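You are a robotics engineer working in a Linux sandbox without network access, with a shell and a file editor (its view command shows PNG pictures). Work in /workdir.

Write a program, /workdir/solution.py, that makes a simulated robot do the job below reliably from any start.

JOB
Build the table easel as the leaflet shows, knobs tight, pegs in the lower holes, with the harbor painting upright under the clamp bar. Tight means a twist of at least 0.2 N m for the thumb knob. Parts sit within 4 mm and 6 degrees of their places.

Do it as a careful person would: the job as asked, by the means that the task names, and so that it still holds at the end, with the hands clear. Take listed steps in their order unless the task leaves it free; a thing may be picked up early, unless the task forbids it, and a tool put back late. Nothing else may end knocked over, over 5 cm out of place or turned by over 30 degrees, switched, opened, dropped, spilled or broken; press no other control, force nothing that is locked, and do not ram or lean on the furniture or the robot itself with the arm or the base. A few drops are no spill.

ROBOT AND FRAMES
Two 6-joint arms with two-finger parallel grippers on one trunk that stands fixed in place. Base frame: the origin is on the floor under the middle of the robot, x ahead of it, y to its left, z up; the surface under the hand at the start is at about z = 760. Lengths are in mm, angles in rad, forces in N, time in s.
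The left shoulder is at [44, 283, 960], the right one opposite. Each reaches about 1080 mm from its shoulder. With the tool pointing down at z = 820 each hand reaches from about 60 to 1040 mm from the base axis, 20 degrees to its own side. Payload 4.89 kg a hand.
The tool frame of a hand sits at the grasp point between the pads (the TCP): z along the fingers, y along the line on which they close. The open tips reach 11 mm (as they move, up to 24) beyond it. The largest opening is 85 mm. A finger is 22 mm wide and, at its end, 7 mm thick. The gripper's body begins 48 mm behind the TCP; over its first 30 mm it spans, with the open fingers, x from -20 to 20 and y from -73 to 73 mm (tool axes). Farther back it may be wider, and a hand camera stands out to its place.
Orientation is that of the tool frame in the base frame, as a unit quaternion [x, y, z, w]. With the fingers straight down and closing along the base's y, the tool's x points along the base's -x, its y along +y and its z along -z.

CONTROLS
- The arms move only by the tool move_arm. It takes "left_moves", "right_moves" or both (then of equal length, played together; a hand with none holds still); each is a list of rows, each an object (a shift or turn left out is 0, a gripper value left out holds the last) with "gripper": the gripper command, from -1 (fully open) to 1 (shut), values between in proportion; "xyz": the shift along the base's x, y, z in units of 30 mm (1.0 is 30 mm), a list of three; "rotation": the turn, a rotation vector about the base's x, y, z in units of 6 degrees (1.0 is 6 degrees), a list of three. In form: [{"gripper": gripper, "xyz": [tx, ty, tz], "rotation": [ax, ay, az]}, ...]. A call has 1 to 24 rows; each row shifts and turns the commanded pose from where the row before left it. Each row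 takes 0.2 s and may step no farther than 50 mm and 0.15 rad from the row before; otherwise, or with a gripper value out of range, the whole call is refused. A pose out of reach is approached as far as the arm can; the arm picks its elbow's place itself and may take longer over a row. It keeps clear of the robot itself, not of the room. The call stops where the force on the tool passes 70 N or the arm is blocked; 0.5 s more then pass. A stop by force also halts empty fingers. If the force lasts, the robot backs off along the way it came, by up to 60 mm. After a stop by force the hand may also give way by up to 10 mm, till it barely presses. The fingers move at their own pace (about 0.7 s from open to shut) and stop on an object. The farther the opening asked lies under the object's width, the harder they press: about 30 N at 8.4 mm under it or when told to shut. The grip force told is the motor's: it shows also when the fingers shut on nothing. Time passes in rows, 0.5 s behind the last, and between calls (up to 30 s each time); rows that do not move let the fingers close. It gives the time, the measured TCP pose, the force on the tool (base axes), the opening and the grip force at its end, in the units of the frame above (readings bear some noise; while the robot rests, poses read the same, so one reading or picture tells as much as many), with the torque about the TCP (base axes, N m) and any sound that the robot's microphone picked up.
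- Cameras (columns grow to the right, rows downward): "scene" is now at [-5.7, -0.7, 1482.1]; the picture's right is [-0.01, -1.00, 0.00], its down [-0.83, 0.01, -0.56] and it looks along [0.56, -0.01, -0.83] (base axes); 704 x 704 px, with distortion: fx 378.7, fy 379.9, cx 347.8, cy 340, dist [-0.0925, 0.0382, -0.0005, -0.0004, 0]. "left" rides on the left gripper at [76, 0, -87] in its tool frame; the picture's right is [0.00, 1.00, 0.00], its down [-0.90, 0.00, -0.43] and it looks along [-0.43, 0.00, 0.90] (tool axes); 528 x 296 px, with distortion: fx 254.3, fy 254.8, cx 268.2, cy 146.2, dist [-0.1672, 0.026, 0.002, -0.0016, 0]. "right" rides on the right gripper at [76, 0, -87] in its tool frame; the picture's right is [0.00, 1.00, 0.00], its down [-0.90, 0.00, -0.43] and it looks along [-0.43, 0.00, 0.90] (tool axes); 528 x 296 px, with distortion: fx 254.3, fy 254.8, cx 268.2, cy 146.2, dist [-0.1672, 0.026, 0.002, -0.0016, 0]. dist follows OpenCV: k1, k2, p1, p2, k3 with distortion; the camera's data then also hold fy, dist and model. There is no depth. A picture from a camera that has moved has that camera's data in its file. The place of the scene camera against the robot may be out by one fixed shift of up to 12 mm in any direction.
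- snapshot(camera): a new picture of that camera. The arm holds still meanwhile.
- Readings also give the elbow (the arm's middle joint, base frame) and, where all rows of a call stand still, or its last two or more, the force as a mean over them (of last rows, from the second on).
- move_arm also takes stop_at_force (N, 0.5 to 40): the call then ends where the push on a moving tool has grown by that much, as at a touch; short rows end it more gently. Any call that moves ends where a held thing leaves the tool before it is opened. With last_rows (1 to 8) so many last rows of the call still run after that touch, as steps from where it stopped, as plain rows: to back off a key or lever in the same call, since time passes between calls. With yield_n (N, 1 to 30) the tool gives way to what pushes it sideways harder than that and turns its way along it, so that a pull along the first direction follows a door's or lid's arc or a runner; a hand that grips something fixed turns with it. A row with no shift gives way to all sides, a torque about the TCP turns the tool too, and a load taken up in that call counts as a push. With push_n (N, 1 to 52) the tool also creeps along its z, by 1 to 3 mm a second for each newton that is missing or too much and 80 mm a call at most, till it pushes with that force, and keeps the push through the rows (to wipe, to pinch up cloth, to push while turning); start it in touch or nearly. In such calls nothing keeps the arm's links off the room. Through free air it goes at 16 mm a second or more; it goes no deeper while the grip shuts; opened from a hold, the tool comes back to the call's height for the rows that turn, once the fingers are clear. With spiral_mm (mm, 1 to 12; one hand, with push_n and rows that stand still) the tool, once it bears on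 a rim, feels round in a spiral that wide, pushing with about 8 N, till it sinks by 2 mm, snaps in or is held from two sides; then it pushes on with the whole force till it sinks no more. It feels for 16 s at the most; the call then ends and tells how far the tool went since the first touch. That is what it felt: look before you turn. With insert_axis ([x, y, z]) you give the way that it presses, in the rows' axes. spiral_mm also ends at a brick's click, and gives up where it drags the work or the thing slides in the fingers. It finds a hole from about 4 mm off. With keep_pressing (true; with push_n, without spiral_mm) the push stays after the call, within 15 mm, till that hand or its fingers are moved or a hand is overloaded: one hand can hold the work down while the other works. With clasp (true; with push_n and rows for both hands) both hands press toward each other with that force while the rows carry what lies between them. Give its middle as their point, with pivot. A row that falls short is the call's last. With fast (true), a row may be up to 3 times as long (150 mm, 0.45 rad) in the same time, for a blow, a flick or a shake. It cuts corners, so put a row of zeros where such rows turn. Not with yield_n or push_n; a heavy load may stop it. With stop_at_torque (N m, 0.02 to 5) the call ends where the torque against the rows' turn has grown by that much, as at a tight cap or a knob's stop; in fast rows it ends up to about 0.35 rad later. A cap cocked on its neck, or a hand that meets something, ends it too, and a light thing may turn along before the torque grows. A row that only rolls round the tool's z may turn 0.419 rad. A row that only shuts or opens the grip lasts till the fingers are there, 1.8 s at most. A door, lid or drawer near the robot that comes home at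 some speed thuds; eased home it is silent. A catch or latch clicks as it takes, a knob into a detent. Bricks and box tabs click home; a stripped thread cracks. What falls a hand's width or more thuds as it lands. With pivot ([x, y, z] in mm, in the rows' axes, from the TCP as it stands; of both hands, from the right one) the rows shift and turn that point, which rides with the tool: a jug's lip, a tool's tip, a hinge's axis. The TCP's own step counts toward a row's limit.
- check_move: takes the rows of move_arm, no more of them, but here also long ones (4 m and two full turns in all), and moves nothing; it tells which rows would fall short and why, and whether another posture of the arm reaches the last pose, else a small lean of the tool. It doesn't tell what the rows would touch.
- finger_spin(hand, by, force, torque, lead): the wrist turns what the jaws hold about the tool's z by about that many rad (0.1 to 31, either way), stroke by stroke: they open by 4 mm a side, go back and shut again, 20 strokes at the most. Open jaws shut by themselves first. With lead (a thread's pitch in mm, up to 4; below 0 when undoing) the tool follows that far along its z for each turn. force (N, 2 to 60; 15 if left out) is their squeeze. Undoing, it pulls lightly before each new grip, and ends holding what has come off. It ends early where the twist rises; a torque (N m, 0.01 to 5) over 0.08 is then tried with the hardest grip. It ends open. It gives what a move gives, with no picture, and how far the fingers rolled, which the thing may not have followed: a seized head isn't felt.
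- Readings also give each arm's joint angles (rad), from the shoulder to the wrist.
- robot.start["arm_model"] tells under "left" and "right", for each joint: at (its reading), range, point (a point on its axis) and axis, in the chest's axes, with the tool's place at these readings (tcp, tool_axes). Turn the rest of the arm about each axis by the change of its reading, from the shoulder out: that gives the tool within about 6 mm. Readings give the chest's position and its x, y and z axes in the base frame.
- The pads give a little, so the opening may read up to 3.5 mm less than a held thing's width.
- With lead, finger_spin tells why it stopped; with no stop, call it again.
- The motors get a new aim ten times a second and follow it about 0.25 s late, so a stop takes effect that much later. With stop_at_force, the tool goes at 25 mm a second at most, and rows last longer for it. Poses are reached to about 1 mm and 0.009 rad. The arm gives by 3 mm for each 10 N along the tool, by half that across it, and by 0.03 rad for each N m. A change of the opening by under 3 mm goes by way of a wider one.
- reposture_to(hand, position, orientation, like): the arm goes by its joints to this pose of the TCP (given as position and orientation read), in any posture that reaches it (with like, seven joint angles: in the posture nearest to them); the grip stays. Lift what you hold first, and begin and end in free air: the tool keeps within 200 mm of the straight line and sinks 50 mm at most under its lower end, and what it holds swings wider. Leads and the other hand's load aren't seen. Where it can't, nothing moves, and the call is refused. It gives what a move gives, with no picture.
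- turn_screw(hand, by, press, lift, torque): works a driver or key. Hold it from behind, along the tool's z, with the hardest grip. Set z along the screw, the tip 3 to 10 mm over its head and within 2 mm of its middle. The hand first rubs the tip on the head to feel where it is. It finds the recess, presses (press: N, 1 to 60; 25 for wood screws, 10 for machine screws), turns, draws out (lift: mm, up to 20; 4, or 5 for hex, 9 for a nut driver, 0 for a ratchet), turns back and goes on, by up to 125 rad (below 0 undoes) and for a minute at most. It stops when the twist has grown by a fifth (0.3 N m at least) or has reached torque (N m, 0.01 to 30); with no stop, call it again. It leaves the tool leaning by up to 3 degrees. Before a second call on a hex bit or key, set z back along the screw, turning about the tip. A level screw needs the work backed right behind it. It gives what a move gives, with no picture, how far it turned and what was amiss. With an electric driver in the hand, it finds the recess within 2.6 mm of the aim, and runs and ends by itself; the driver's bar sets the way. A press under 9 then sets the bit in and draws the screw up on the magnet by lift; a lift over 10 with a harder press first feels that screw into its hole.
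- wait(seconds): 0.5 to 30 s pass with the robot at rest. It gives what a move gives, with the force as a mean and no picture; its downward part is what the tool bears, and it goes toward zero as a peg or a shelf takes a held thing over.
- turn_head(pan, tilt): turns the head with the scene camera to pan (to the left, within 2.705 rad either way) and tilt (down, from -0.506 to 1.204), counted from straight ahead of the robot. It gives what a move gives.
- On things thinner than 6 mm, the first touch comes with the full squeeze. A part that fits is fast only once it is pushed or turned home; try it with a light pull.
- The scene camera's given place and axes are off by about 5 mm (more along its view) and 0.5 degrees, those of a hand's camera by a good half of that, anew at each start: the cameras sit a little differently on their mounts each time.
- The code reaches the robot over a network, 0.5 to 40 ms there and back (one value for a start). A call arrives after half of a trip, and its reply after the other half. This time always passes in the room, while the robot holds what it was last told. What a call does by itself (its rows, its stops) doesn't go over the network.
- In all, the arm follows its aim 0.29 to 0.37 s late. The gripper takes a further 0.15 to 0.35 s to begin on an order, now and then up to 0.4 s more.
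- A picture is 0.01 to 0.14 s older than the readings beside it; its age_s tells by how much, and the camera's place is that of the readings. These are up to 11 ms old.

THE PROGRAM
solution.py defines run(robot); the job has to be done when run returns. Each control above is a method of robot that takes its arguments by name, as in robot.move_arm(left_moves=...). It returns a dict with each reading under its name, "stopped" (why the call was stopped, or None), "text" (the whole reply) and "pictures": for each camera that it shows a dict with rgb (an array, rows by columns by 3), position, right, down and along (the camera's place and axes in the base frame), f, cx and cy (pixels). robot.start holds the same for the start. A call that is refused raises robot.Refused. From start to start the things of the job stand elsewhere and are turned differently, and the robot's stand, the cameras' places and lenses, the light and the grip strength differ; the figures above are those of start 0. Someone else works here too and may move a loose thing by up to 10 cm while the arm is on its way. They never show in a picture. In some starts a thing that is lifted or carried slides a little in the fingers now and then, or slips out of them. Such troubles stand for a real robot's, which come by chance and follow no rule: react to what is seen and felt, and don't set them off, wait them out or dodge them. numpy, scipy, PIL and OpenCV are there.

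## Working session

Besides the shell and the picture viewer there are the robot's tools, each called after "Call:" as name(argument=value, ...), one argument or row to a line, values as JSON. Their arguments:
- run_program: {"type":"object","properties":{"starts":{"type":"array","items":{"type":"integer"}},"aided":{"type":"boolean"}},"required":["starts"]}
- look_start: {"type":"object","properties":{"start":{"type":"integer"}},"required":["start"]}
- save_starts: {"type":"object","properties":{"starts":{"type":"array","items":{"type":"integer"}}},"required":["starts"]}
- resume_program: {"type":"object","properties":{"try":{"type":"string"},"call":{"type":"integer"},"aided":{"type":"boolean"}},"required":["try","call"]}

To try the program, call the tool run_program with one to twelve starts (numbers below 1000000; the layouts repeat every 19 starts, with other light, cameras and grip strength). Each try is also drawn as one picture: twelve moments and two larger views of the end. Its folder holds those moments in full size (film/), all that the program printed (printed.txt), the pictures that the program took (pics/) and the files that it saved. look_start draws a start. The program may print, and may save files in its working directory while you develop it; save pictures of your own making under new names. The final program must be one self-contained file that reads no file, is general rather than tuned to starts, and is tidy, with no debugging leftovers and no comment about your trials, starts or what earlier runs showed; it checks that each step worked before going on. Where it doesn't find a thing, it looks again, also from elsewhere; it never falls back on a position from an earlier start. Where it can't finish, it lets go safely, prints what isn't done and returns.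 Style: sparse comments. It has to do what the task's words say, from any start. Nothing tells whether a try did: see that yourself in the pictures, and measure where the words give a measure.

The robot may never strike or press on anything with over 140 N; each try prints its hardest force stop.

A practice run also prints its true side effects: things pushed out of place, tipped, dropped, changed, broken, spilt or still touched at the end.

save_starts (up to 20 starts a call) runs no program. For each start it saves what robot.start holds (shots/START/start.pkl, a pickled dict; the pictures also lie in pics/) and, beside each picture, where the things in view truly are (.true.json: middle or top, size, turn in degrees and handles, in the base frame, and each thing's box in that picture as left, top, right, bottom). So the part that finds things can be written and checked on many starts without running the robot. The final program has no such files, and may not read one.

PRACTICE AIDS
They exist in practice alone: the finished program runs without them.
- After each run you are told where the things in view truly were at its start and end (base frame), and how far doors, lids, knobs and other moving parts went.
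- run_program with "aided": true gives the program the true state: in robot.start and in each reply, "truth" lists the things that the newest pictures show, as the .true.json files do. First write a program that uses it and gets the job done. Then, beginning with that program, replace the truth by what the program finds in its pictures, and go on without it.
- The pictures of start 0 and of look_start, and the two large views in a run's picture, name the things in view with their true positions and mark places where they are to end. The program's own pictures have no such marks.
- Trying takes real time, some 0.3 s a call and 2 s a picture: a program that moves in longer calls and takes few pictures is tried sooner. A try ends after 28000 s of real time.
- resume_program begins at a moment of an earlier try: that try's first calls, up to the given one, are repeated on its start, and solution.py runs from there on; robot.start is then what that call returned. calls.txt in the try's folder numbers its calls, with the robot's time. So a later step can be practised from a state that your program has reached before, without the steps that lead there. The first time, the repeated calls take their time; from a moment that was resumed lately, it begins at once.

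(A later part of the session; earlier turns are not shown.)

```bash
mkdir -p /workdir/dev && cd /workdir && cat > dev/base0.py <<'EOF'
import numpy as np, cv2, pickle, time
from scipy.spatial.transform import Rotation as Rot
DOWN = np.array([[-1.,0,0],[0,1,0],[0,0,-1]])
def rz(a): return Rot.from_rotvec([0,0,np.radians(a)]).as_matrix()
def ry(a): return Rot.from_rotvec([0,np.radians(a),0]).as_matrix()
def rx(a): return Rot.from_rotvec([np.radians(a),0,0]).as_matrix()
CAM_P=np.array([76.,0,-87])
CAM_A=np.array([-0.431,0,0.902])
class Bot:
    def __init__(s,robot):
        s.r=robot; s.last=robot.start; s.n=0
    def pose(s,h):
        return np.array(s.last[h+'_position'],float), Rot.from_quat(s.last[h+'_orientation']).as_matrix()
    def rows(s,h,p,R,g=None,step=45,astep=0.14):
        p0,R0=s.pose(h)
        d=np.array(p,float)-p0; w=Rot.from_matrix(R@R0.T).as_rotvec()
        n=int(max(1,np.ceil(np.linalg.norm(d)/step),np.ceil(np.linalg.norm(w)/astep)))
        row={'xyz':list(d/n/30),'rotation':list(np.degrees(w)/n/6)}
        if g is not None: row['gripper']=g
        return [dict(row) for _ in range(n)]
    def go(s,h,p,R,g=None,step=45,**kw):
        rows=s.rows(h,p,R,g,step)
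        for i in range(0,len(rows),24):
            s.last=s.r.move_arm(**{h+'_moves':rows[i:i+24]},**kw)
            if s.last['stopped']: print('STOP',s.last['stopped']); break
        return s.last
    def snap(s,c,name=None):
        r=s.r.snapshot(camera=c)
        pic=r['pictures'][c]
        if name: pickle.dump((pic,r.get('truth')),open(name+'.pkl','wb'))
        return pic
    def camto(s,h,target,R,dist):
        c=np.array(target,float)-R@CAM_A*dist
        return s.go(h,c-R@CAM_P,R)
EOF
cat dev/base0.py > solution.py; cat >> solution.py <<'EOF'
def run(robot):
    b=Bot(robot)
    print(robot.start['truth'] if 'truth' in robot.start else None)
    r=b.go('left',[520,300,1050],DOWN)
    print(r['text']); print(r.keys())
    R=ry(-40)@DOWN
    i=0
    for tgt,d in [([900,0,895],300)]+[([900+dx,y,z],170) for dx,z in [(25,965),(0,895),(-20,835)] for y in (-100,100)]:
        Rr=R if tgt[2]>850 else ry(-25)@DOWN
        r=b.camto('right',tgt,Rr,d)
        print(r['right_position'])
        b.snap('right')
    r=robot.snapshot(camera='scene'); print(r['text'], r.keys())
    b.go('right',[560,-250,1000],DOWN)
    for h,tgt,d in [('right',[660,0,780],260),('right',[600,-250,780],180),('right',[730,-250,780],200),('right',[640,-390,780],170),('right',[644,-480,780],150)]:
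        b.go(h,b.pose(h)[0]*[1,1,0]+[0,0,950],ry(15)@DOWN)
        b.camto(h,tgt,ry(15)@DOWN,d); b.snap(h)
    b.go('right',[560,-250,1000],DOWN)
    for h,tgt,d in [('left',[600,320,780],200),('left',[685,320,790],200),('left',[752,320,820],200)]:
        b.camto(h,tgt,ry(15)@DOWN,d); b.snap(h)
EOF
```

```text
(no output)
```

Call:
run_program(
  starts=[0],
  aided=true,
)

```text
start 0: the program ran to its end; ended at 39 s after 39 calls; force stops 0; side effects: none; picture: runs/002_start0/film.png
truly, at the start (base frame, mm): easel base middle [660.0, -2.0, 779.0], turned -81.0 degrees; socket rail middle [752.0, 318.0, 796.0], turned -92.0 degrees; easel post middle [572.0, 324.0, 783.0], turned -92.0 degrees; stop peg middle [621.0, -364.0, 775.0], turned -90.0 degrees; easel post middle [625.0, 322.0, 783.0], turned -92.0 degrees; stop peg middle [621.0, -414.0, 775.0], turned -90.0 degrees; easel ledge middle [685.0, 320.0, 787.0], turned -92.0 degrees; harbor painting middle [736.0, -250.0, 782.0], turned -90.0 degrees; clamp bar middle [642.0, -250.0, 780.0], turned -90.0 degrees; top rail middle [583.0, -250.0, 787.0], turned -90.0 degrees; thumb knob middle [724.0, -518.0, 770.0], turned 167.0 degrees; thumb knob middle [644.0, -480.0, 770.0], turned -20.0 degrees; easel post board middle [663.0, 321.0, 768.0], turned -92.0 degrees; easel knob board middle [678.0, -300.0, 770.0], turned -90.0 degrees; easel leaflet middle [922.0, 0.0, 895.0], turned -90.0 degrees
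truly, at the end (base frame, mm): easel base middle [660.0, -2.0, 779.0], turned -81.0 degrees; socket rail middle [752.0, 318.0, 796.0], turned -92.0 degrees; easel post middle [572.0, 324.0, 783.0], turned -92.0 degrees; stop peg middle [621.0, -364.0, 775.0], turned -90.0 degrees; easel post middle [625.0, 322.0, 783.0], turned -92.0 degrees; stop peg middle [621.0, -414.0, 775.0], turned -90.0 degrees; easel ledge middle [685.0, 320.0, 787.0], turned -92.0 degrees; harbor painting middle [736.0, -250.0, 782.0], turned -90.0 degrees; clamp bar middle [642.0, -250.0, 780.0], turned -90.0 degrees; top rail middle [583.0, -250.0, 787.0], turned -90.0 degrees; thumb knob middle [724.0, -518.0, 770.0], turned 167.0 degrees; thumb knob middle [644.0, -480.0, 770.0], turned -20.0 degrees; easel post board middle [663.0, 321.0, 768.0], turned -92.0 degrees; easel knob board middle [678.0, -300.0, 770.0], turned -90.0 degrees; medium round brush middle [940.0, 565.0, 765.0], turned 2.0 degrees; flower palette middle [1067.0, 417.0, 770.0], turned -90.0 degrees
truly, parts that move: watercolour set lid turns from 0 (shut) to 184 (open) degrees: -0 at the start, -0 to -0 on the way, -0 at the end
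': 'clamp bar', 'centre': [642.0, -250.0, 780.0], 'size': [144.0, 41.0, 20.0], 'yaw': -90.0, 'tilt': 0, 'foot_top_z': [770.0, 790.0]}, {'name': 'top rail', 'centre': [583.0, -250.0, 787.0], 'size': [136.0, 28.0, 22.0], 'yaw': -90.0, 'tilt': 0, 'foot_top_z': [776.0, 798.0]}, {'name': 'thumb knob', 'centre': [724.0, -518.0, 770.0], 'size': [27.0, 27.0, 21.0], 'yaw': 167.0, 'tilt': 0, 'foot_top_z': [760.0, 781.0]}, {'name': 'thumb knob', 'centre': [644.0, -480.0, 770.0], 'size': [27.0, 27.0, 21.0], 'yaw': -20.0, 'tilt': 0, 'foot_top_z': [760.0, 781.0]}, {'name': 'easel post board', 'centre': [663.0, 321.0, 768.0], 'size': [280.0, 235.0, 16.0], 'yaw': -92.0, 'tilt': 0, 'foot_top_z': [760.0, 776.0]}, {'name': 'easel knob board', 'centre': [678.0, -300.0, 770.0], 'size': [280.0, 235.0, 20.0], 'yaw': -90.0, 'tilt': 0, 'foot_top_z': [760.0, 780.0]}, {'name': 'easel leaflet', 'centre': [922.0, 0.0, 895.0], 'size': [420.0, 193.0, 265.0], 'yaw': -90.0, 'tilt': 0, 'foot_top_z': [762.0, 1027.0]}]
time: 1.6
left_position: [519.4, 300.4, 1049.9]
left_orientation: [0.0, 1.0, -0.001, 0.001]
left_contact_force: [-0.4, -0.3, -0.6]
left_ft_torque: [-0.03, -0.04, 0.01]
left_width: 85.4
left_gripper_force: 0.0
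left_joint angles: [-0.033, -0.061, 0.0, 1.871, 1.812, 1.569, -0.033]
left_elbow: [31.4, 413.5, 1384.7]
right_position: [510.4, -231.3, 1073.4]
right_orientation: [0.0, 1.0, 0.0, 0.0]
right_contact_force: [0.0, 0.4, -0.1]
right_ft_torque: [0.01, -0.02, 0.03]
right_width: 85.2
right_gripper_force: 0.0
right_joint angles: [0.119, -0.038, 0.0, 1.787, 1.749, 1.571, 0.119]
right_elbow: [42.9, -414.0, 1384.9]
left joints allow a turn about the tool's z of: [2.967, -2.967]
chest position: [-0.2, 0.1, 960.0]
chest axes: [[1.0, 0.0001, 0.0], [-0.0001, 1.0, 0.0], [0.0, 0.0, 1.0]]
head pan, tilt: [-0.01, 0.97]
dict_keys(['stopped', 'text', 'time', 'left_position', 'left_orientation', 'left_contact_force', 'left_ft_torque', 'left_width', 'left_gripper_force', 'left_joint angles', 'left_elbow', 'right_position', 'right_orientation', 'right_contact_force', 'right_ft_torque', 'right_width', 'right_gripper_force', 'right_joint angles', 'right_elbow', "left joints allow a turn about the tool's z of", 'chest position', 'chest axes', 'head pan, tilt', 'truth', 'pictures'])
[740.8, -0.3, 1000.8]
[883.3, -99.0, 1019.3]
[884.7, 98.3, 1017.1]
[860.4, -99.0, 946.7]
[857.9, 98.9, 947.5]
[856.8, -99.9, 897.7]
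[854.4, 100.1, 895.9]
taken dict_keys(['stopped', 'text', 'taken', 'truth', 'pictures'])
```

```bash
cd /workdir; ls runs/002_start0 runs/002_start0/pics; cat runs/002_start0/calls.txt | cut -c1-200 | head -20
```

```text
runs/002_start0:
calls.txt
film
film.png
pics
printed.txt
solution.py

runs/002_start0/pics:
000_left.json
000_left.png
000_right.json
000_right.png
000_scene.json
000_scene.png
003_right.json
003_right.png
006_right.json
006_right.png
008_right.json
008_right.png
010_right.json
010_right.png
013_right.json
013_right.png
015_right.json
015_right.png
017_right.json
017_right.png
018_scene.json
018_scene.png
023_right.json
023_right.png
026_right.json
026_right.png
030_right.json
030_right.png
033_right.json
033_right.png
037_right.json
037_right.png
040_left.json
040_left.png
042_left.json
042_left.png
045_left.json
045_left.png
1 1.6 s move_arm
2 4.0 s move_arm
3 4.0 s snapshot
4 5.5 s move_arm
5 5.6 s snapshot
6 7.3 s move_arm
7 7.3 s snapshot
8 9.0 s move_arm
9 9.1 s snapshot
10 10.9 s move_arm
11 10.9 s snapshot
12 12.6 s move_arm
13 12.7 s snapshot
14 14.6 s move_arm
15 14.6 s snapshot
16 14.6 s snapshot
17 17.6 s move_arm
18 18.8 s move_arm
19 20.9 s move_arm
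20 20.9 s snapshot
```

```bash
cd /workdir; cat > dev/mont.py <<'EOF'
import cv2,sys,numpy as np
# mont.py out cols scale [flip] files...
out=sys.argv[1]; cols=int(sys.argv[2]); sc=float(sys.argv[3]); fs=sys.argv[4:]
flip=False
if fs[0]=='flip': flip=True; fs=fs[1:]
ims=[]
for f in fs:
    im=cv2.imread(f)
    if flip: im=im[::-1,::-1]
    im=np.clip(255*(im/255.)**0.8*1.15,0,255).astype(np.uint8)
    im=cv2.resize(im,None,fx=sc,fy=sc,interpolation=cv2.INTER_CUBIC)
    cv2.putText(im,f.split('/')[-1],(4,14),0,0.5,(0,255,255),1)
    ims.append(im)
H=max(i.shape[0] for i in ims); W=max(i.shape[1] for i in ims)
ims=[cv2.copyMakeBorder(i,0,H-i.shape[0],0,W-i.shape[1],0) for i in ims]
while len(ims)%cols: ims.append(ims[0]*0)
cv2.imwrite(out,np.vstack([np.hstack(ims[i:i+cols]) for i in range(0,len(ims),cols)]))
EOF
P=runs/002_start0/pics; python3 dev/mont.py pics/m.png 2 1.8 flip $P/008_right.png $P/006_right.png $P/013_right.png $P/010_right.png $P/017_right.png $P/015_right.png; python3 dev/mont.py pics/m2.png 1 2.5 flip $P/003_right.png
```

```text
(no output)
```

View /workdir/pics/m.png

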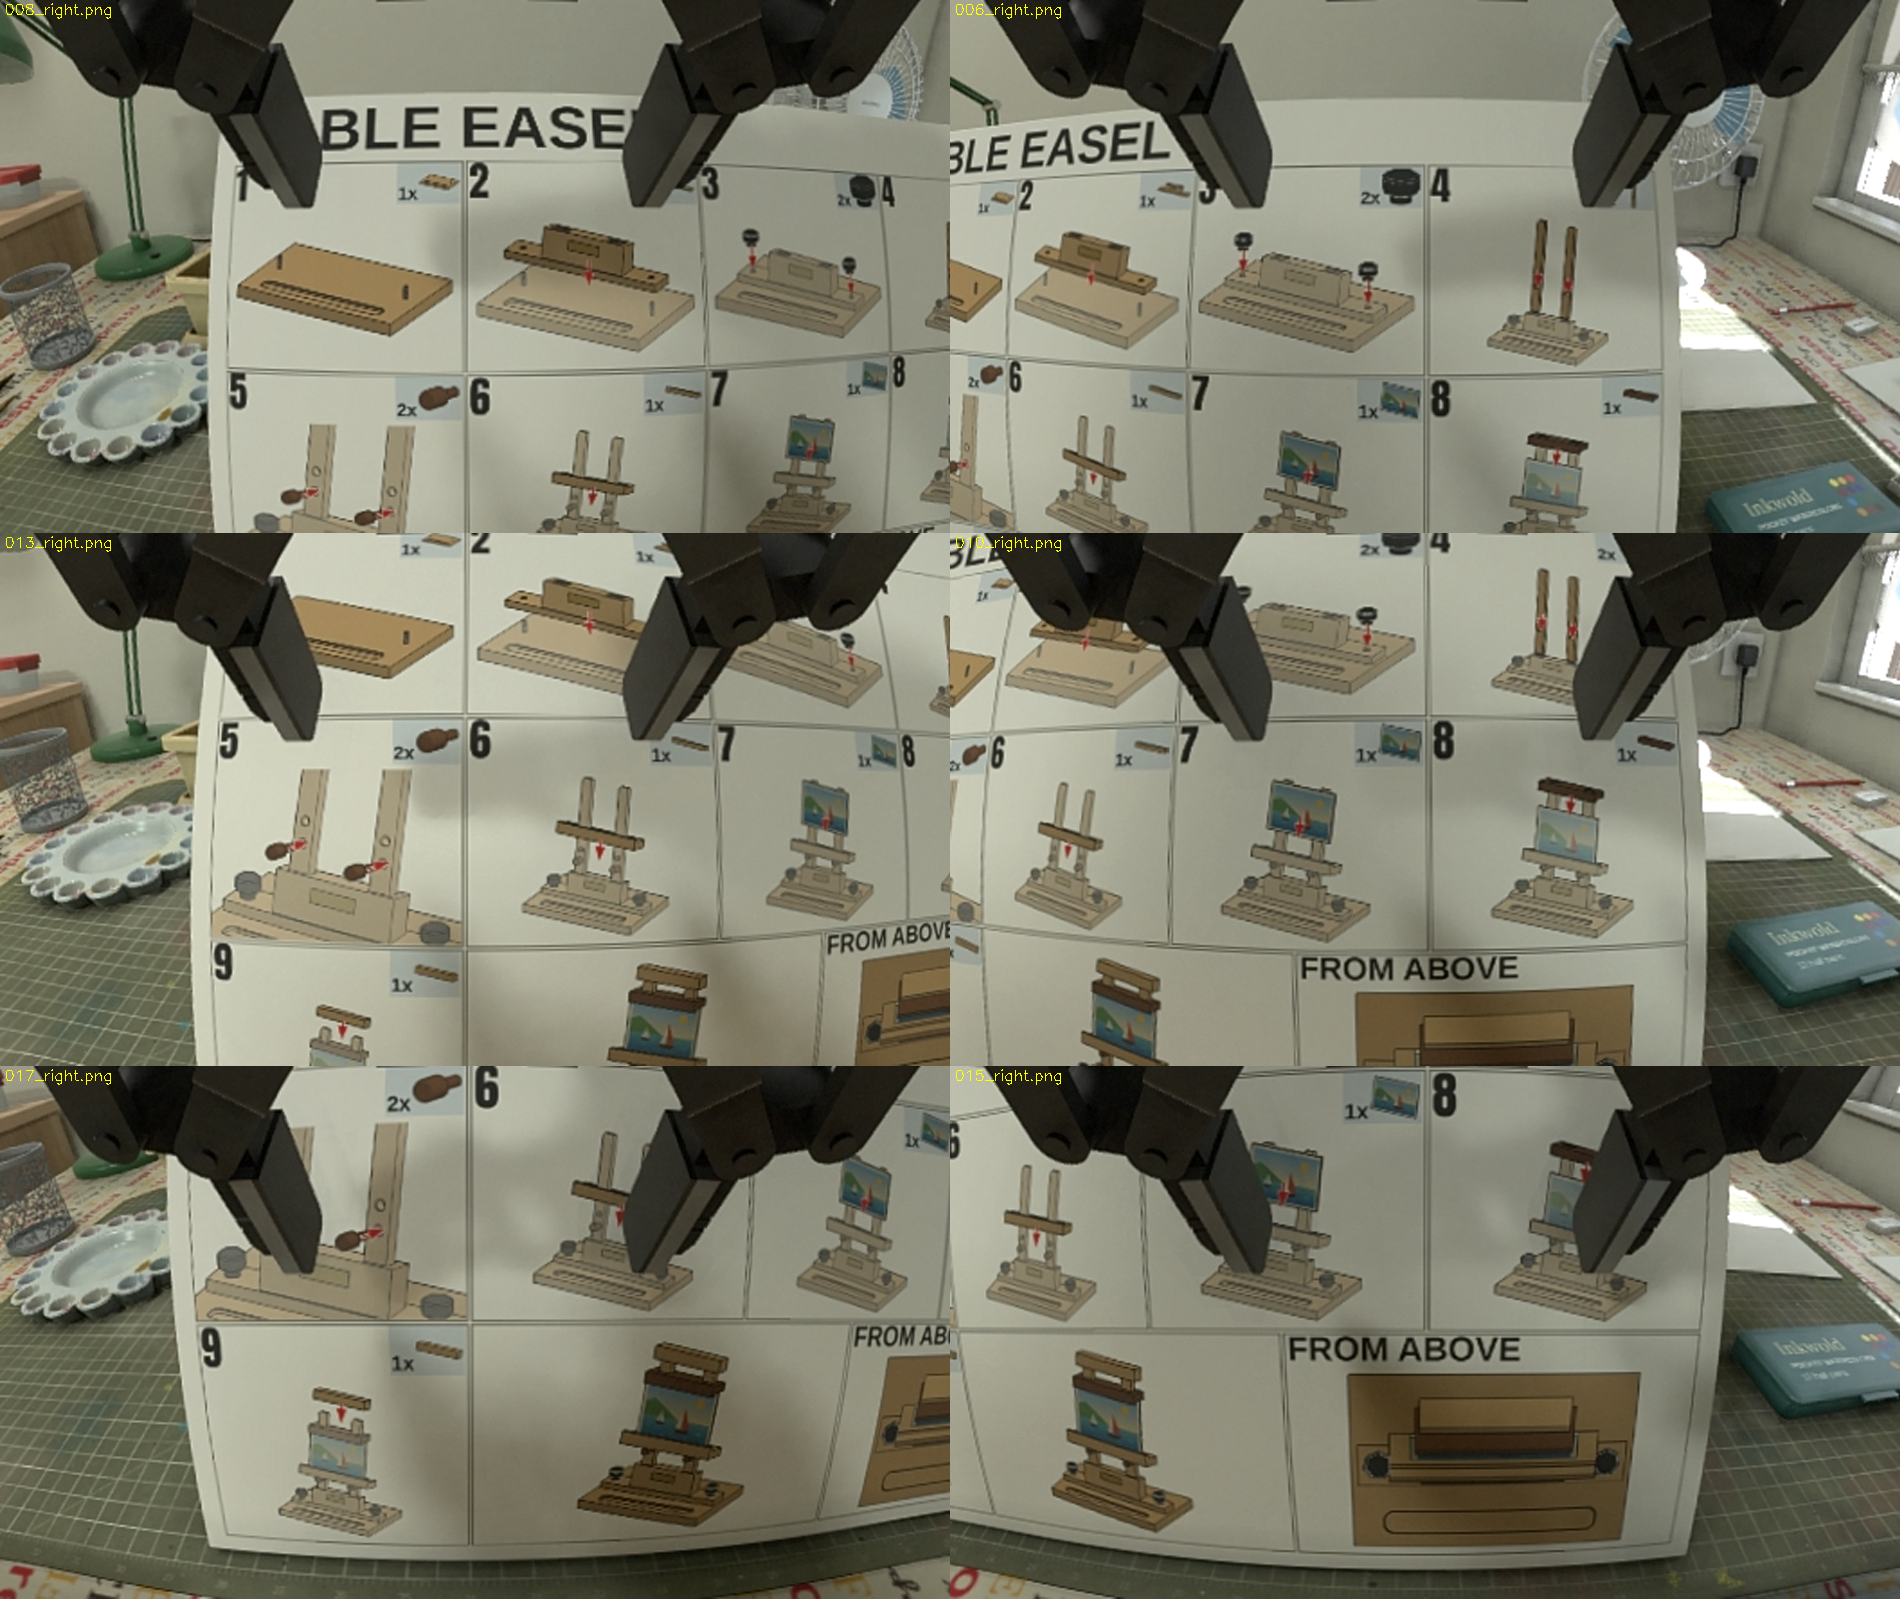

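```bash
cd /workdir; P=runs/002_start0/pics; python3 dev/mont.py pics/m.png 2 1.8 flip $P/023_right.png $P/026_right.png $P/030_right.png $P/033_right.png $P/037_right.png $P/040_left.png $P/042_left.png $P/045_left.png
```

```text
(no output)
```

View /workdir/pics/m.png

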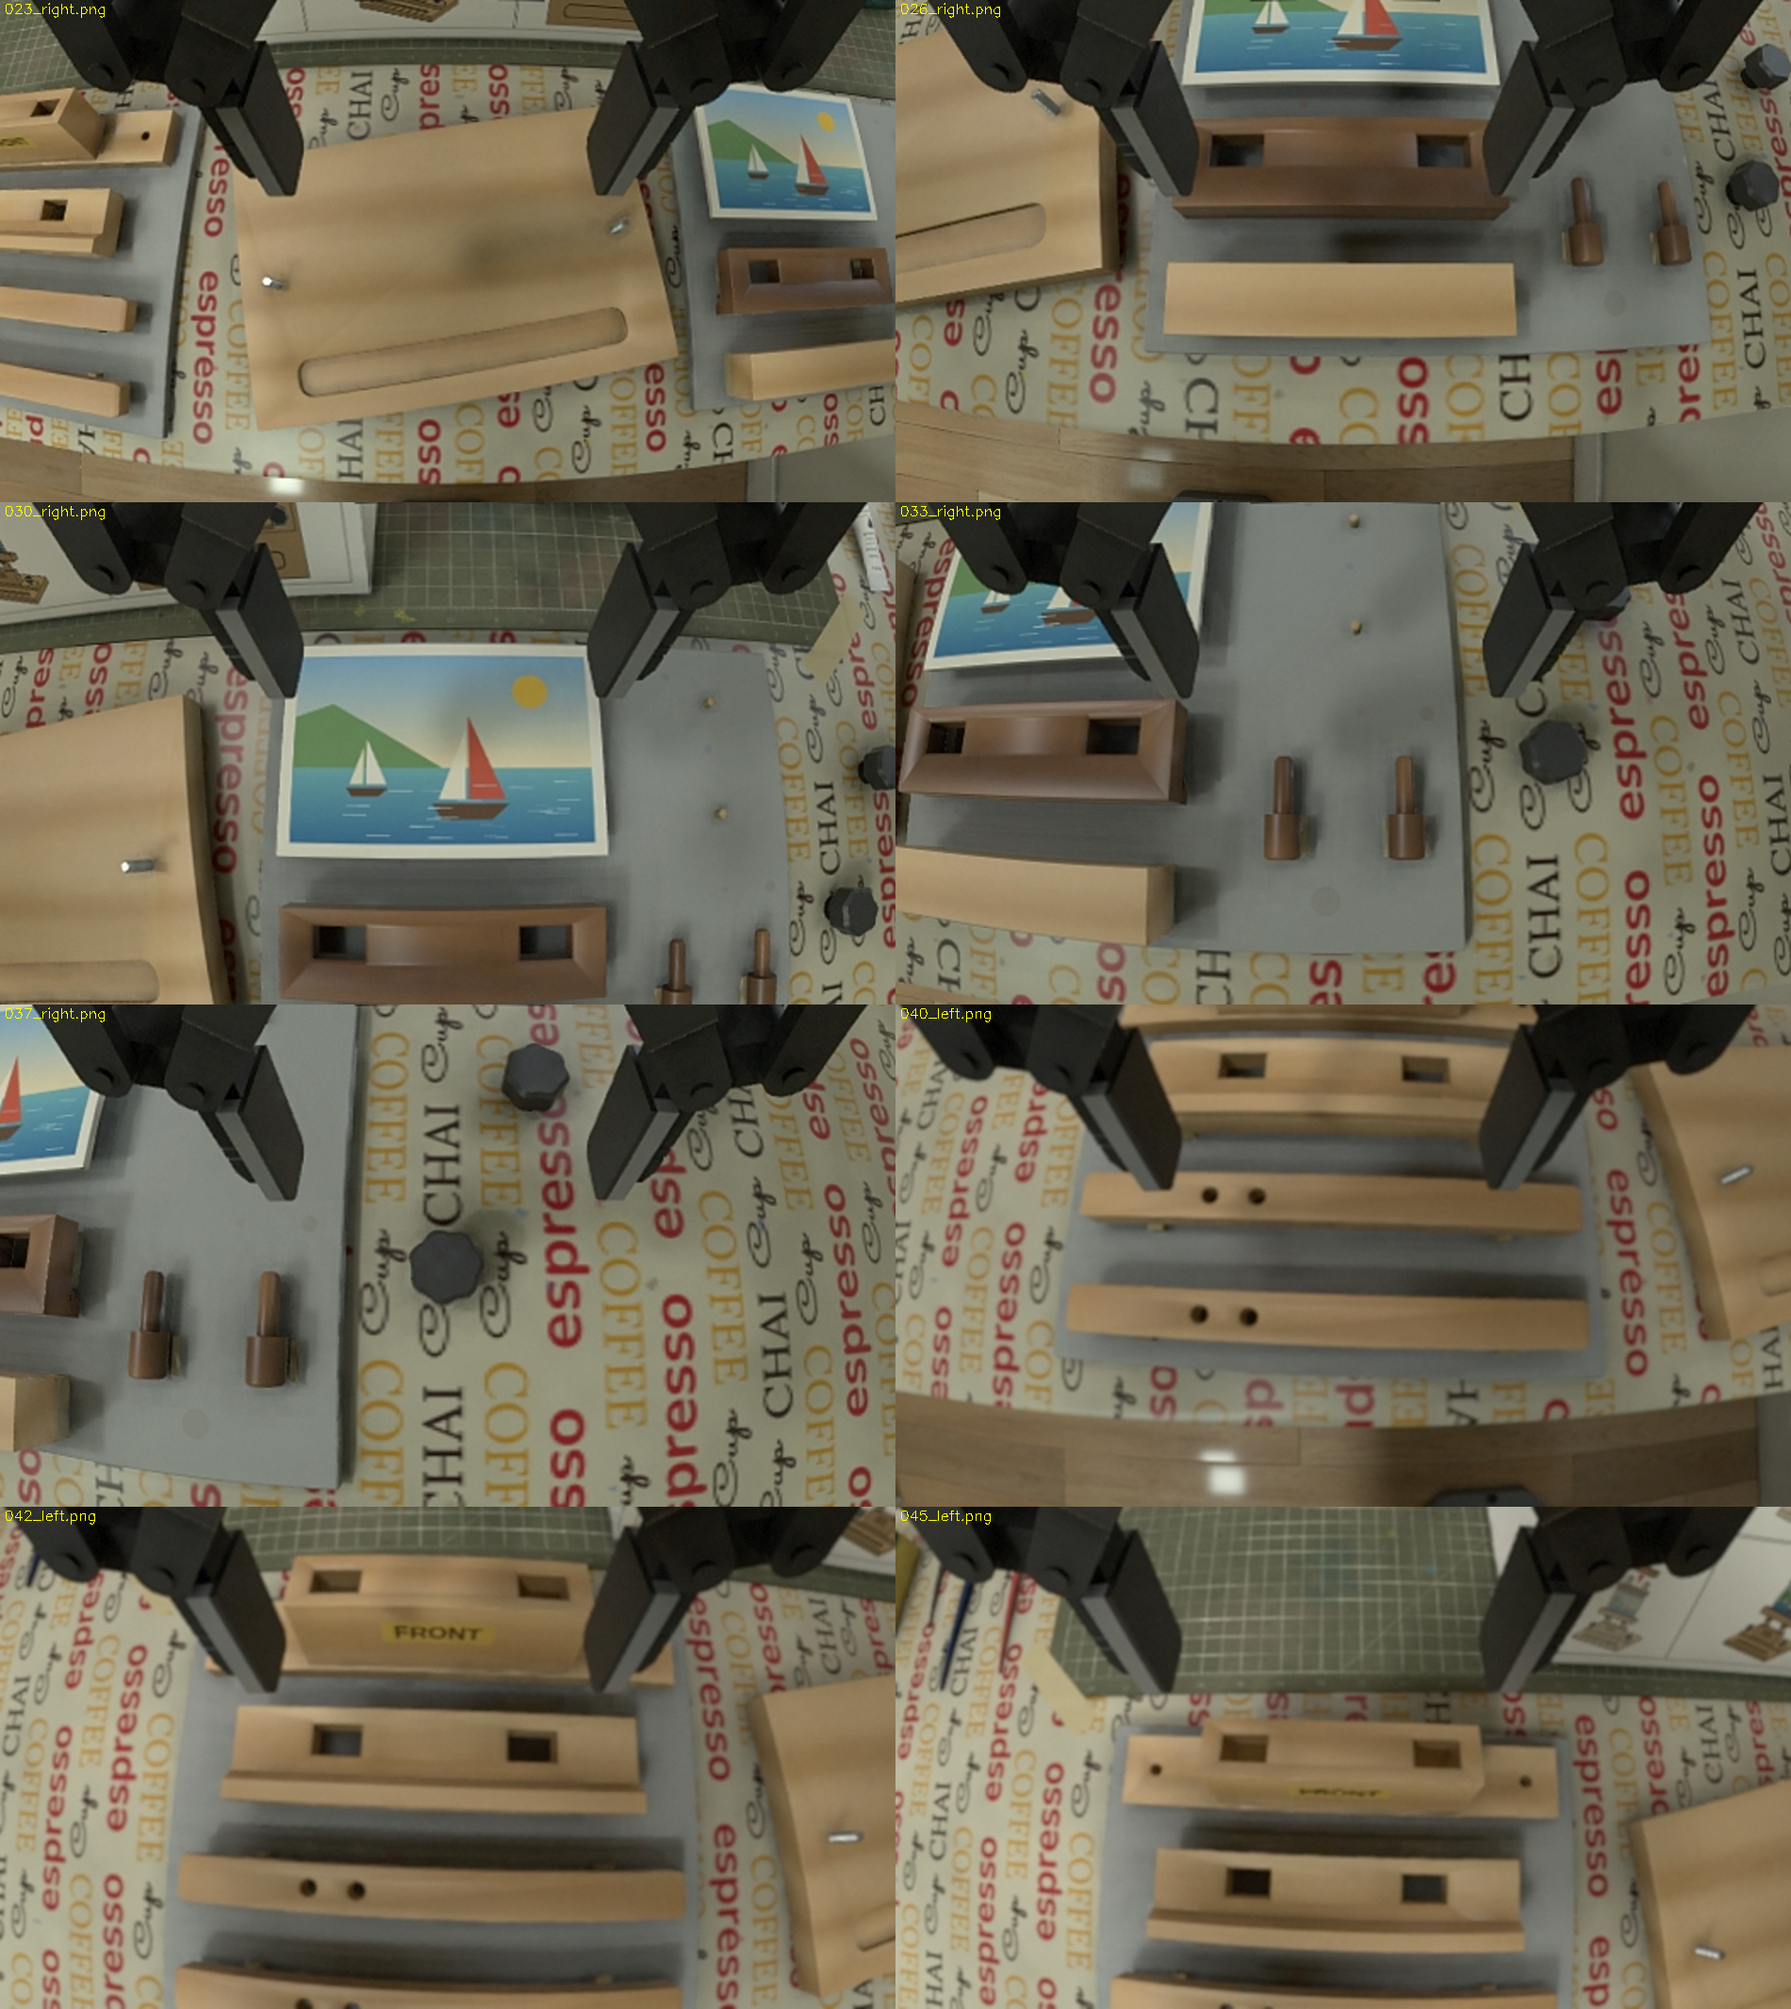

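```bash
cd /workdir
cat dev/base0.py > solution.py; cat >> solution.py <<'EOF'
def run(robot):
    b=Bot(robot)
    b.go('left',[450,650,1100],DOWN)
    print(robot.check_move(right_moves=[{'xyz':[30,0,0]},{'xyz':[-30,0,0],'rotation':[0,0,25]},{'rotation':[0,0,15]}]))
    def view(tgt,yaw,tilt,d,roll=0):
        R=rz(yaw)@rx(roll)@ry(25.5-tilt)@DOWN
        c=np.array(tgt,float)-R@CAM_A*d
        p=c-R@CAM_P
        p0,R0=b.pose('right')
        if np.linalg.norm(p0-p)>30 or True:
            b.go('right',[p0[0],p0[1],max(p0[2],900)],R0)
            b.go('right',[p[0],p[1],max(p[2],900)],R)
        r=b.go('right',p,R)
        pp,RR=b.pose('right')
        print(np.round(pp-p,1), np.round(np.degrees(Rot.from_matrix(RR@R.T).as_rotvec()),2), r['right_joint angles'])
        b.snap('right')
    for a in [(0,10,260),(60,25,260),(100,15,240),(-60,25,260),(-100,20,260),(0,45,250)]:
        view([640,-400,760],*a)
    for a in [(0,5,160),(70,35,160),(-70,35,160),(0,55,200)]:
        view([620,-385,775],*a)
    for a in [(0,5,190),(80,40,220),(-80,40,220),(0,55,220)]:
        view([630,-250,785],*a)
    for a in [(0,5,200),(70,40,240)]:
        view([730,-250,785],*a)
    for a in [(0,5,260),(70,30,280),(0,50,280)]:
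        view([650,0,780],*a)
    for a in [(0,10,210),(80,45,280),(10,50,240)]:
        view([600,320,785],*a)
    for a in [(20,10,230),(85,45,290),(20,50,250),(45,25,220)]:
        view([725,320,805],*a)
EOF
```

```text
(no output)
```

Call:
run_program(
  starts=[0],
)

```text
start 0: the program ran to its end; ended at 122 s after 106 calls; force stops 0; side effects: none; picture: runs/003_start0/film.png
truly, at the start (base frame, mm): easel base middle [660.0, -2.0, 779.0], turned -81.0 degrees; socket rail middle [752.0, 318.0, 796.0], turned -92.0 degrees; easel post middle [572.0, 324.0, 783.0], turned -92.0 degrees; stop peg middle [621.0, -364.0, 775.0], turned -90.0 degrees; easel post middle [625.0, 322.0, 783.0], turned -92.0 degrees; stop peg middle [621.0, -414.0, 775.0], turned -90.0 degrees; easel ledge middle [685.0, 320.0, 787.0], turned -92.0 degrees; harbor painting middle [736.0, -250.0, 782.0], turned -90.0 degrees; clamp bar middle [642.0, -250.0, 780.0], turned -90.0 degrees; top rail middle [583.0, -250.0, 787.0], turned -90.0 degrees; thumb knob middle [724.0, -518.0, 770.0], turned 167.0 degrees; thumb knob middle [644.0, -480.0, 770.0], turned -20.0 degrees; easel post board middle [663.0, 321.0, 768.0], turned -92.0 degrees; easel knob board middle [678.0, -300.0, 770.0], turned -90.0 degrees; easel leaflet middle [922.0, 0.0, 895.0], turned -90.0 degrees
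truly, at the end (base frame, mm): easel base middle [660.0, -2.0, 779.0], turned -81.0 degrees; socket rail middle [752.0, 318.0, 796.0], turned -92.0 degrees; easel post middle [572.0, 324.0, 783.0], turned -92.0 degrees; stop peg middle [621.0, -364.0, 775.0], turned -90.0 degrees; easel post middle [625.0, 322.0, 783.0], turned -92.0 degrees; stop peg middle [621.0, -414.0, 775.0], turned -90.0 degrees; easel ledge middle [685.0, 320.0, 787.0], turned -92.0 degrees; harbor painting middle [736.0, -250.0, 782.0], turned -90.0 degrees; clamp bar middle [642.0, -250.0, 780.0], turned -90.0 degrees; top rail middle [583.0, -250.0, 787.0], turned -90.0 degrees; thumb knob middle [724.0, -518.0, 770.0], turned 167.0 degrees; thumb knob middle [644.0, -480.0, 770.0], turned -20.0 degrees; easel post board middle [663.0, 321.0, 768.0], turned -92.0 degrees; easel leaflet middle [922.0, 0.0, 895.0], turned -90.0 degrees; medium round brush middle [940.0, 565.0, 765.0], turned 2.0 degrees; flower palette middle [1067.0, 417.0, 770.0], turned -90.0 degrees
truly, parts that move: watercolour set lid turns from 0 (shut) to 184 (open) degrees: -0 at the start, -0 to -0 on the way, -0 at the end
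 short by 523.0 mm and 0.0 rad; another posture of the arm reaches the last pose)', 'right hand would fall short': 'row 1, 2, 3 (row 1: joint 3 at its end (1 is at the shoulder); short by 523.0 mm and 0.0 rad; another posture of the arm reaches the last pose)', 'pictures': {}}
[ 0.1 -0.5 -0.3] [-0.24  0.01 -0.08] [-0.176, 0.454, 0.0, 1.567, 1.758, 1.623, -0.168]
[ 0.5  0.4 -0.6] [ 0.1   0.09 -0.1 ] [-0.255, 0.291, 0.0, 1.868, 2.154, 1.578, -1.3]
[-0.3 -0.2  0.6] [ 0.09 -0.2   0.2 ] [-0.131, 0.347, 0.0, 1.864, 2.271, 1.744, -1.885]
[-0.   0.2  0.1] [-0.2   0.15 -0.1 ] [-0.152, 0.293, 0.0, 1.861, 2.147, 1.567, 0.897]
[-0.2  0.2 -1. ] [ 0.27 -0.12  0.17] [-0.202, 0.323, 0.0, 1.822, 2.142, 1.47, 1.541]
[ 0.7 -0.6 -0.4] [-0.09 -0.08 -0.13] [-0.274, 0.145, 0.0, 2.318, 2.793, 1.484, -0.258]
[ 0.4 -0.7 -1.1] [ 0.18  0.23 -0.27] [-0.15, 0.609, 0.0, 1.564, 1.815, 1.62, -0.138]
[-1.2 -0.  -0.3] [-0.1   0.03  0.22] [-0.257, 0.382, 0.0, 2.004, 2.4, 1.407, -1.482]
[ 0.9 -0.1  1.7] [-0.12 -0.09 -0.22] [-0.11, 0.401, 0.0, 1.984, 2.461, 1.721, 1.11]
[-1.3  0.3  0.9] [ 0.3 -0.3  0.2] [-0.267, 0.264, 0.0, 2.45, 3.215, 1.435, -0.234]
[ 0.3 -1.6  0.7] [-0.25  0.12 -0.07] [0.051, 0.613, 0.0, 1.431, 1.684, 1.555, 0.051]
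[-0.3 -0.7 -0.2] [0.04 0.26 0.22] [-0.127, 0.316, 0.0, 1.922, 2.244, 1.318, -1.527]
[ 0.   0.1 -0.4] [-0.08 -0.15 -0.17] [0.244, 0.433, 0.0, 1.74, 2.157, 1.826, 1.646]
[-0.  -1.8  0.4] [ 0.28  0.18 -0.16] [0.087, 0.25, 0.0, 2.354, 3.114, 1.611, 0.08]
[-0.9 -1.7  0. ] [-0.09 -0.11  0.13] [0.045, 0.829, 0.0, 1.023, 1.496, 1.557, 0.04]
[-0.5  0.5 -0.2] [-0.02  0.2  -0.26] [-0.122, 0.454, 0.0, 1.681, 2.19, 1.325, -1.332]
[ 0.6 -0.4 -0.7] [-0.07  0.35  0.25] [0.379, 0.846, 0.0, 0.859, 1.363, 1.443, 0.353]
[-0.1  0.5  0.8] [-0.15 -0.08 -0.05] [0.351, 0.468, 0.0, 1.525, 2.046, 1.513, -0.869]
[ 0.3 -0.1 -0.6] [ 0.05  0.01 -0.22] [0.595, 0.389, 0.0, 1.895, 2.644, 1.806, 0.557]
[-11.4 -48.2  11.7] [ 0.14 -6.1   0.21] [0.723, 1.311, 0.0, 0.054, 1.241, 1.461, 0.712]
[-0.2 -0.3 -0.3] [-0.22 -0.1   0.18] [0.661, 0.742, 0.0, 1.206, 2.204, 1.347, -0.712]
[-0.7  0.1 -1.1] [ 0.2  -0.29  0.02] [0.929, 0.881, 0.0, 1.089, 2.295, 1.861, 0.707]
[-114.   -10.2  -13.8] [  5.78 -20.65  -5.12] [0.789, 1.325, 0.0, 0.033, 1.44, 1.634, 0.531]
[1.  0.3 0.5] [ 0.32  0.13 -0.16] [0.548, 0.991, 0.0, 0.661, 1.861, 1.293, -0.902]
[-0.7  0.3 -0.4] [-0.12 -0.26 -0.23] [0.785, 0.976, 0.0, 0.85, 2.22, 1.751, 0.401]
[-32.   -8.7   0.7] [  6.39  -9.95 -11.54] [0.73, 1.332, 0.0, 0.045, 1.569, 1.62, 0.14]
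```

```bash
cd /workdir; ls runs/003_start0/pics | grep png | tr '\n' ' '; python3 dev/mont.py pics/m.png 4 0.9 flip $(ls runs/003_start0/pics/*right.png | tail -n +2 | head -28)
```

```text
000_left.png 000_right.png 000_scene.png 007_right.png 012_right.png 016_right.png 021_right.png 025_right.png 030_right.png 035_right.png 040_right.png 045_right.png 050_right.png 054_right.png 059_right.png 064_right.png 069_right.png 073_right.png 078_right.png 083_right.png 087_right.png 092_right.png 097_right.png 102_right.png 106_right.png 111_right.png 115_right.png 120_right.png 125_right.png 
```

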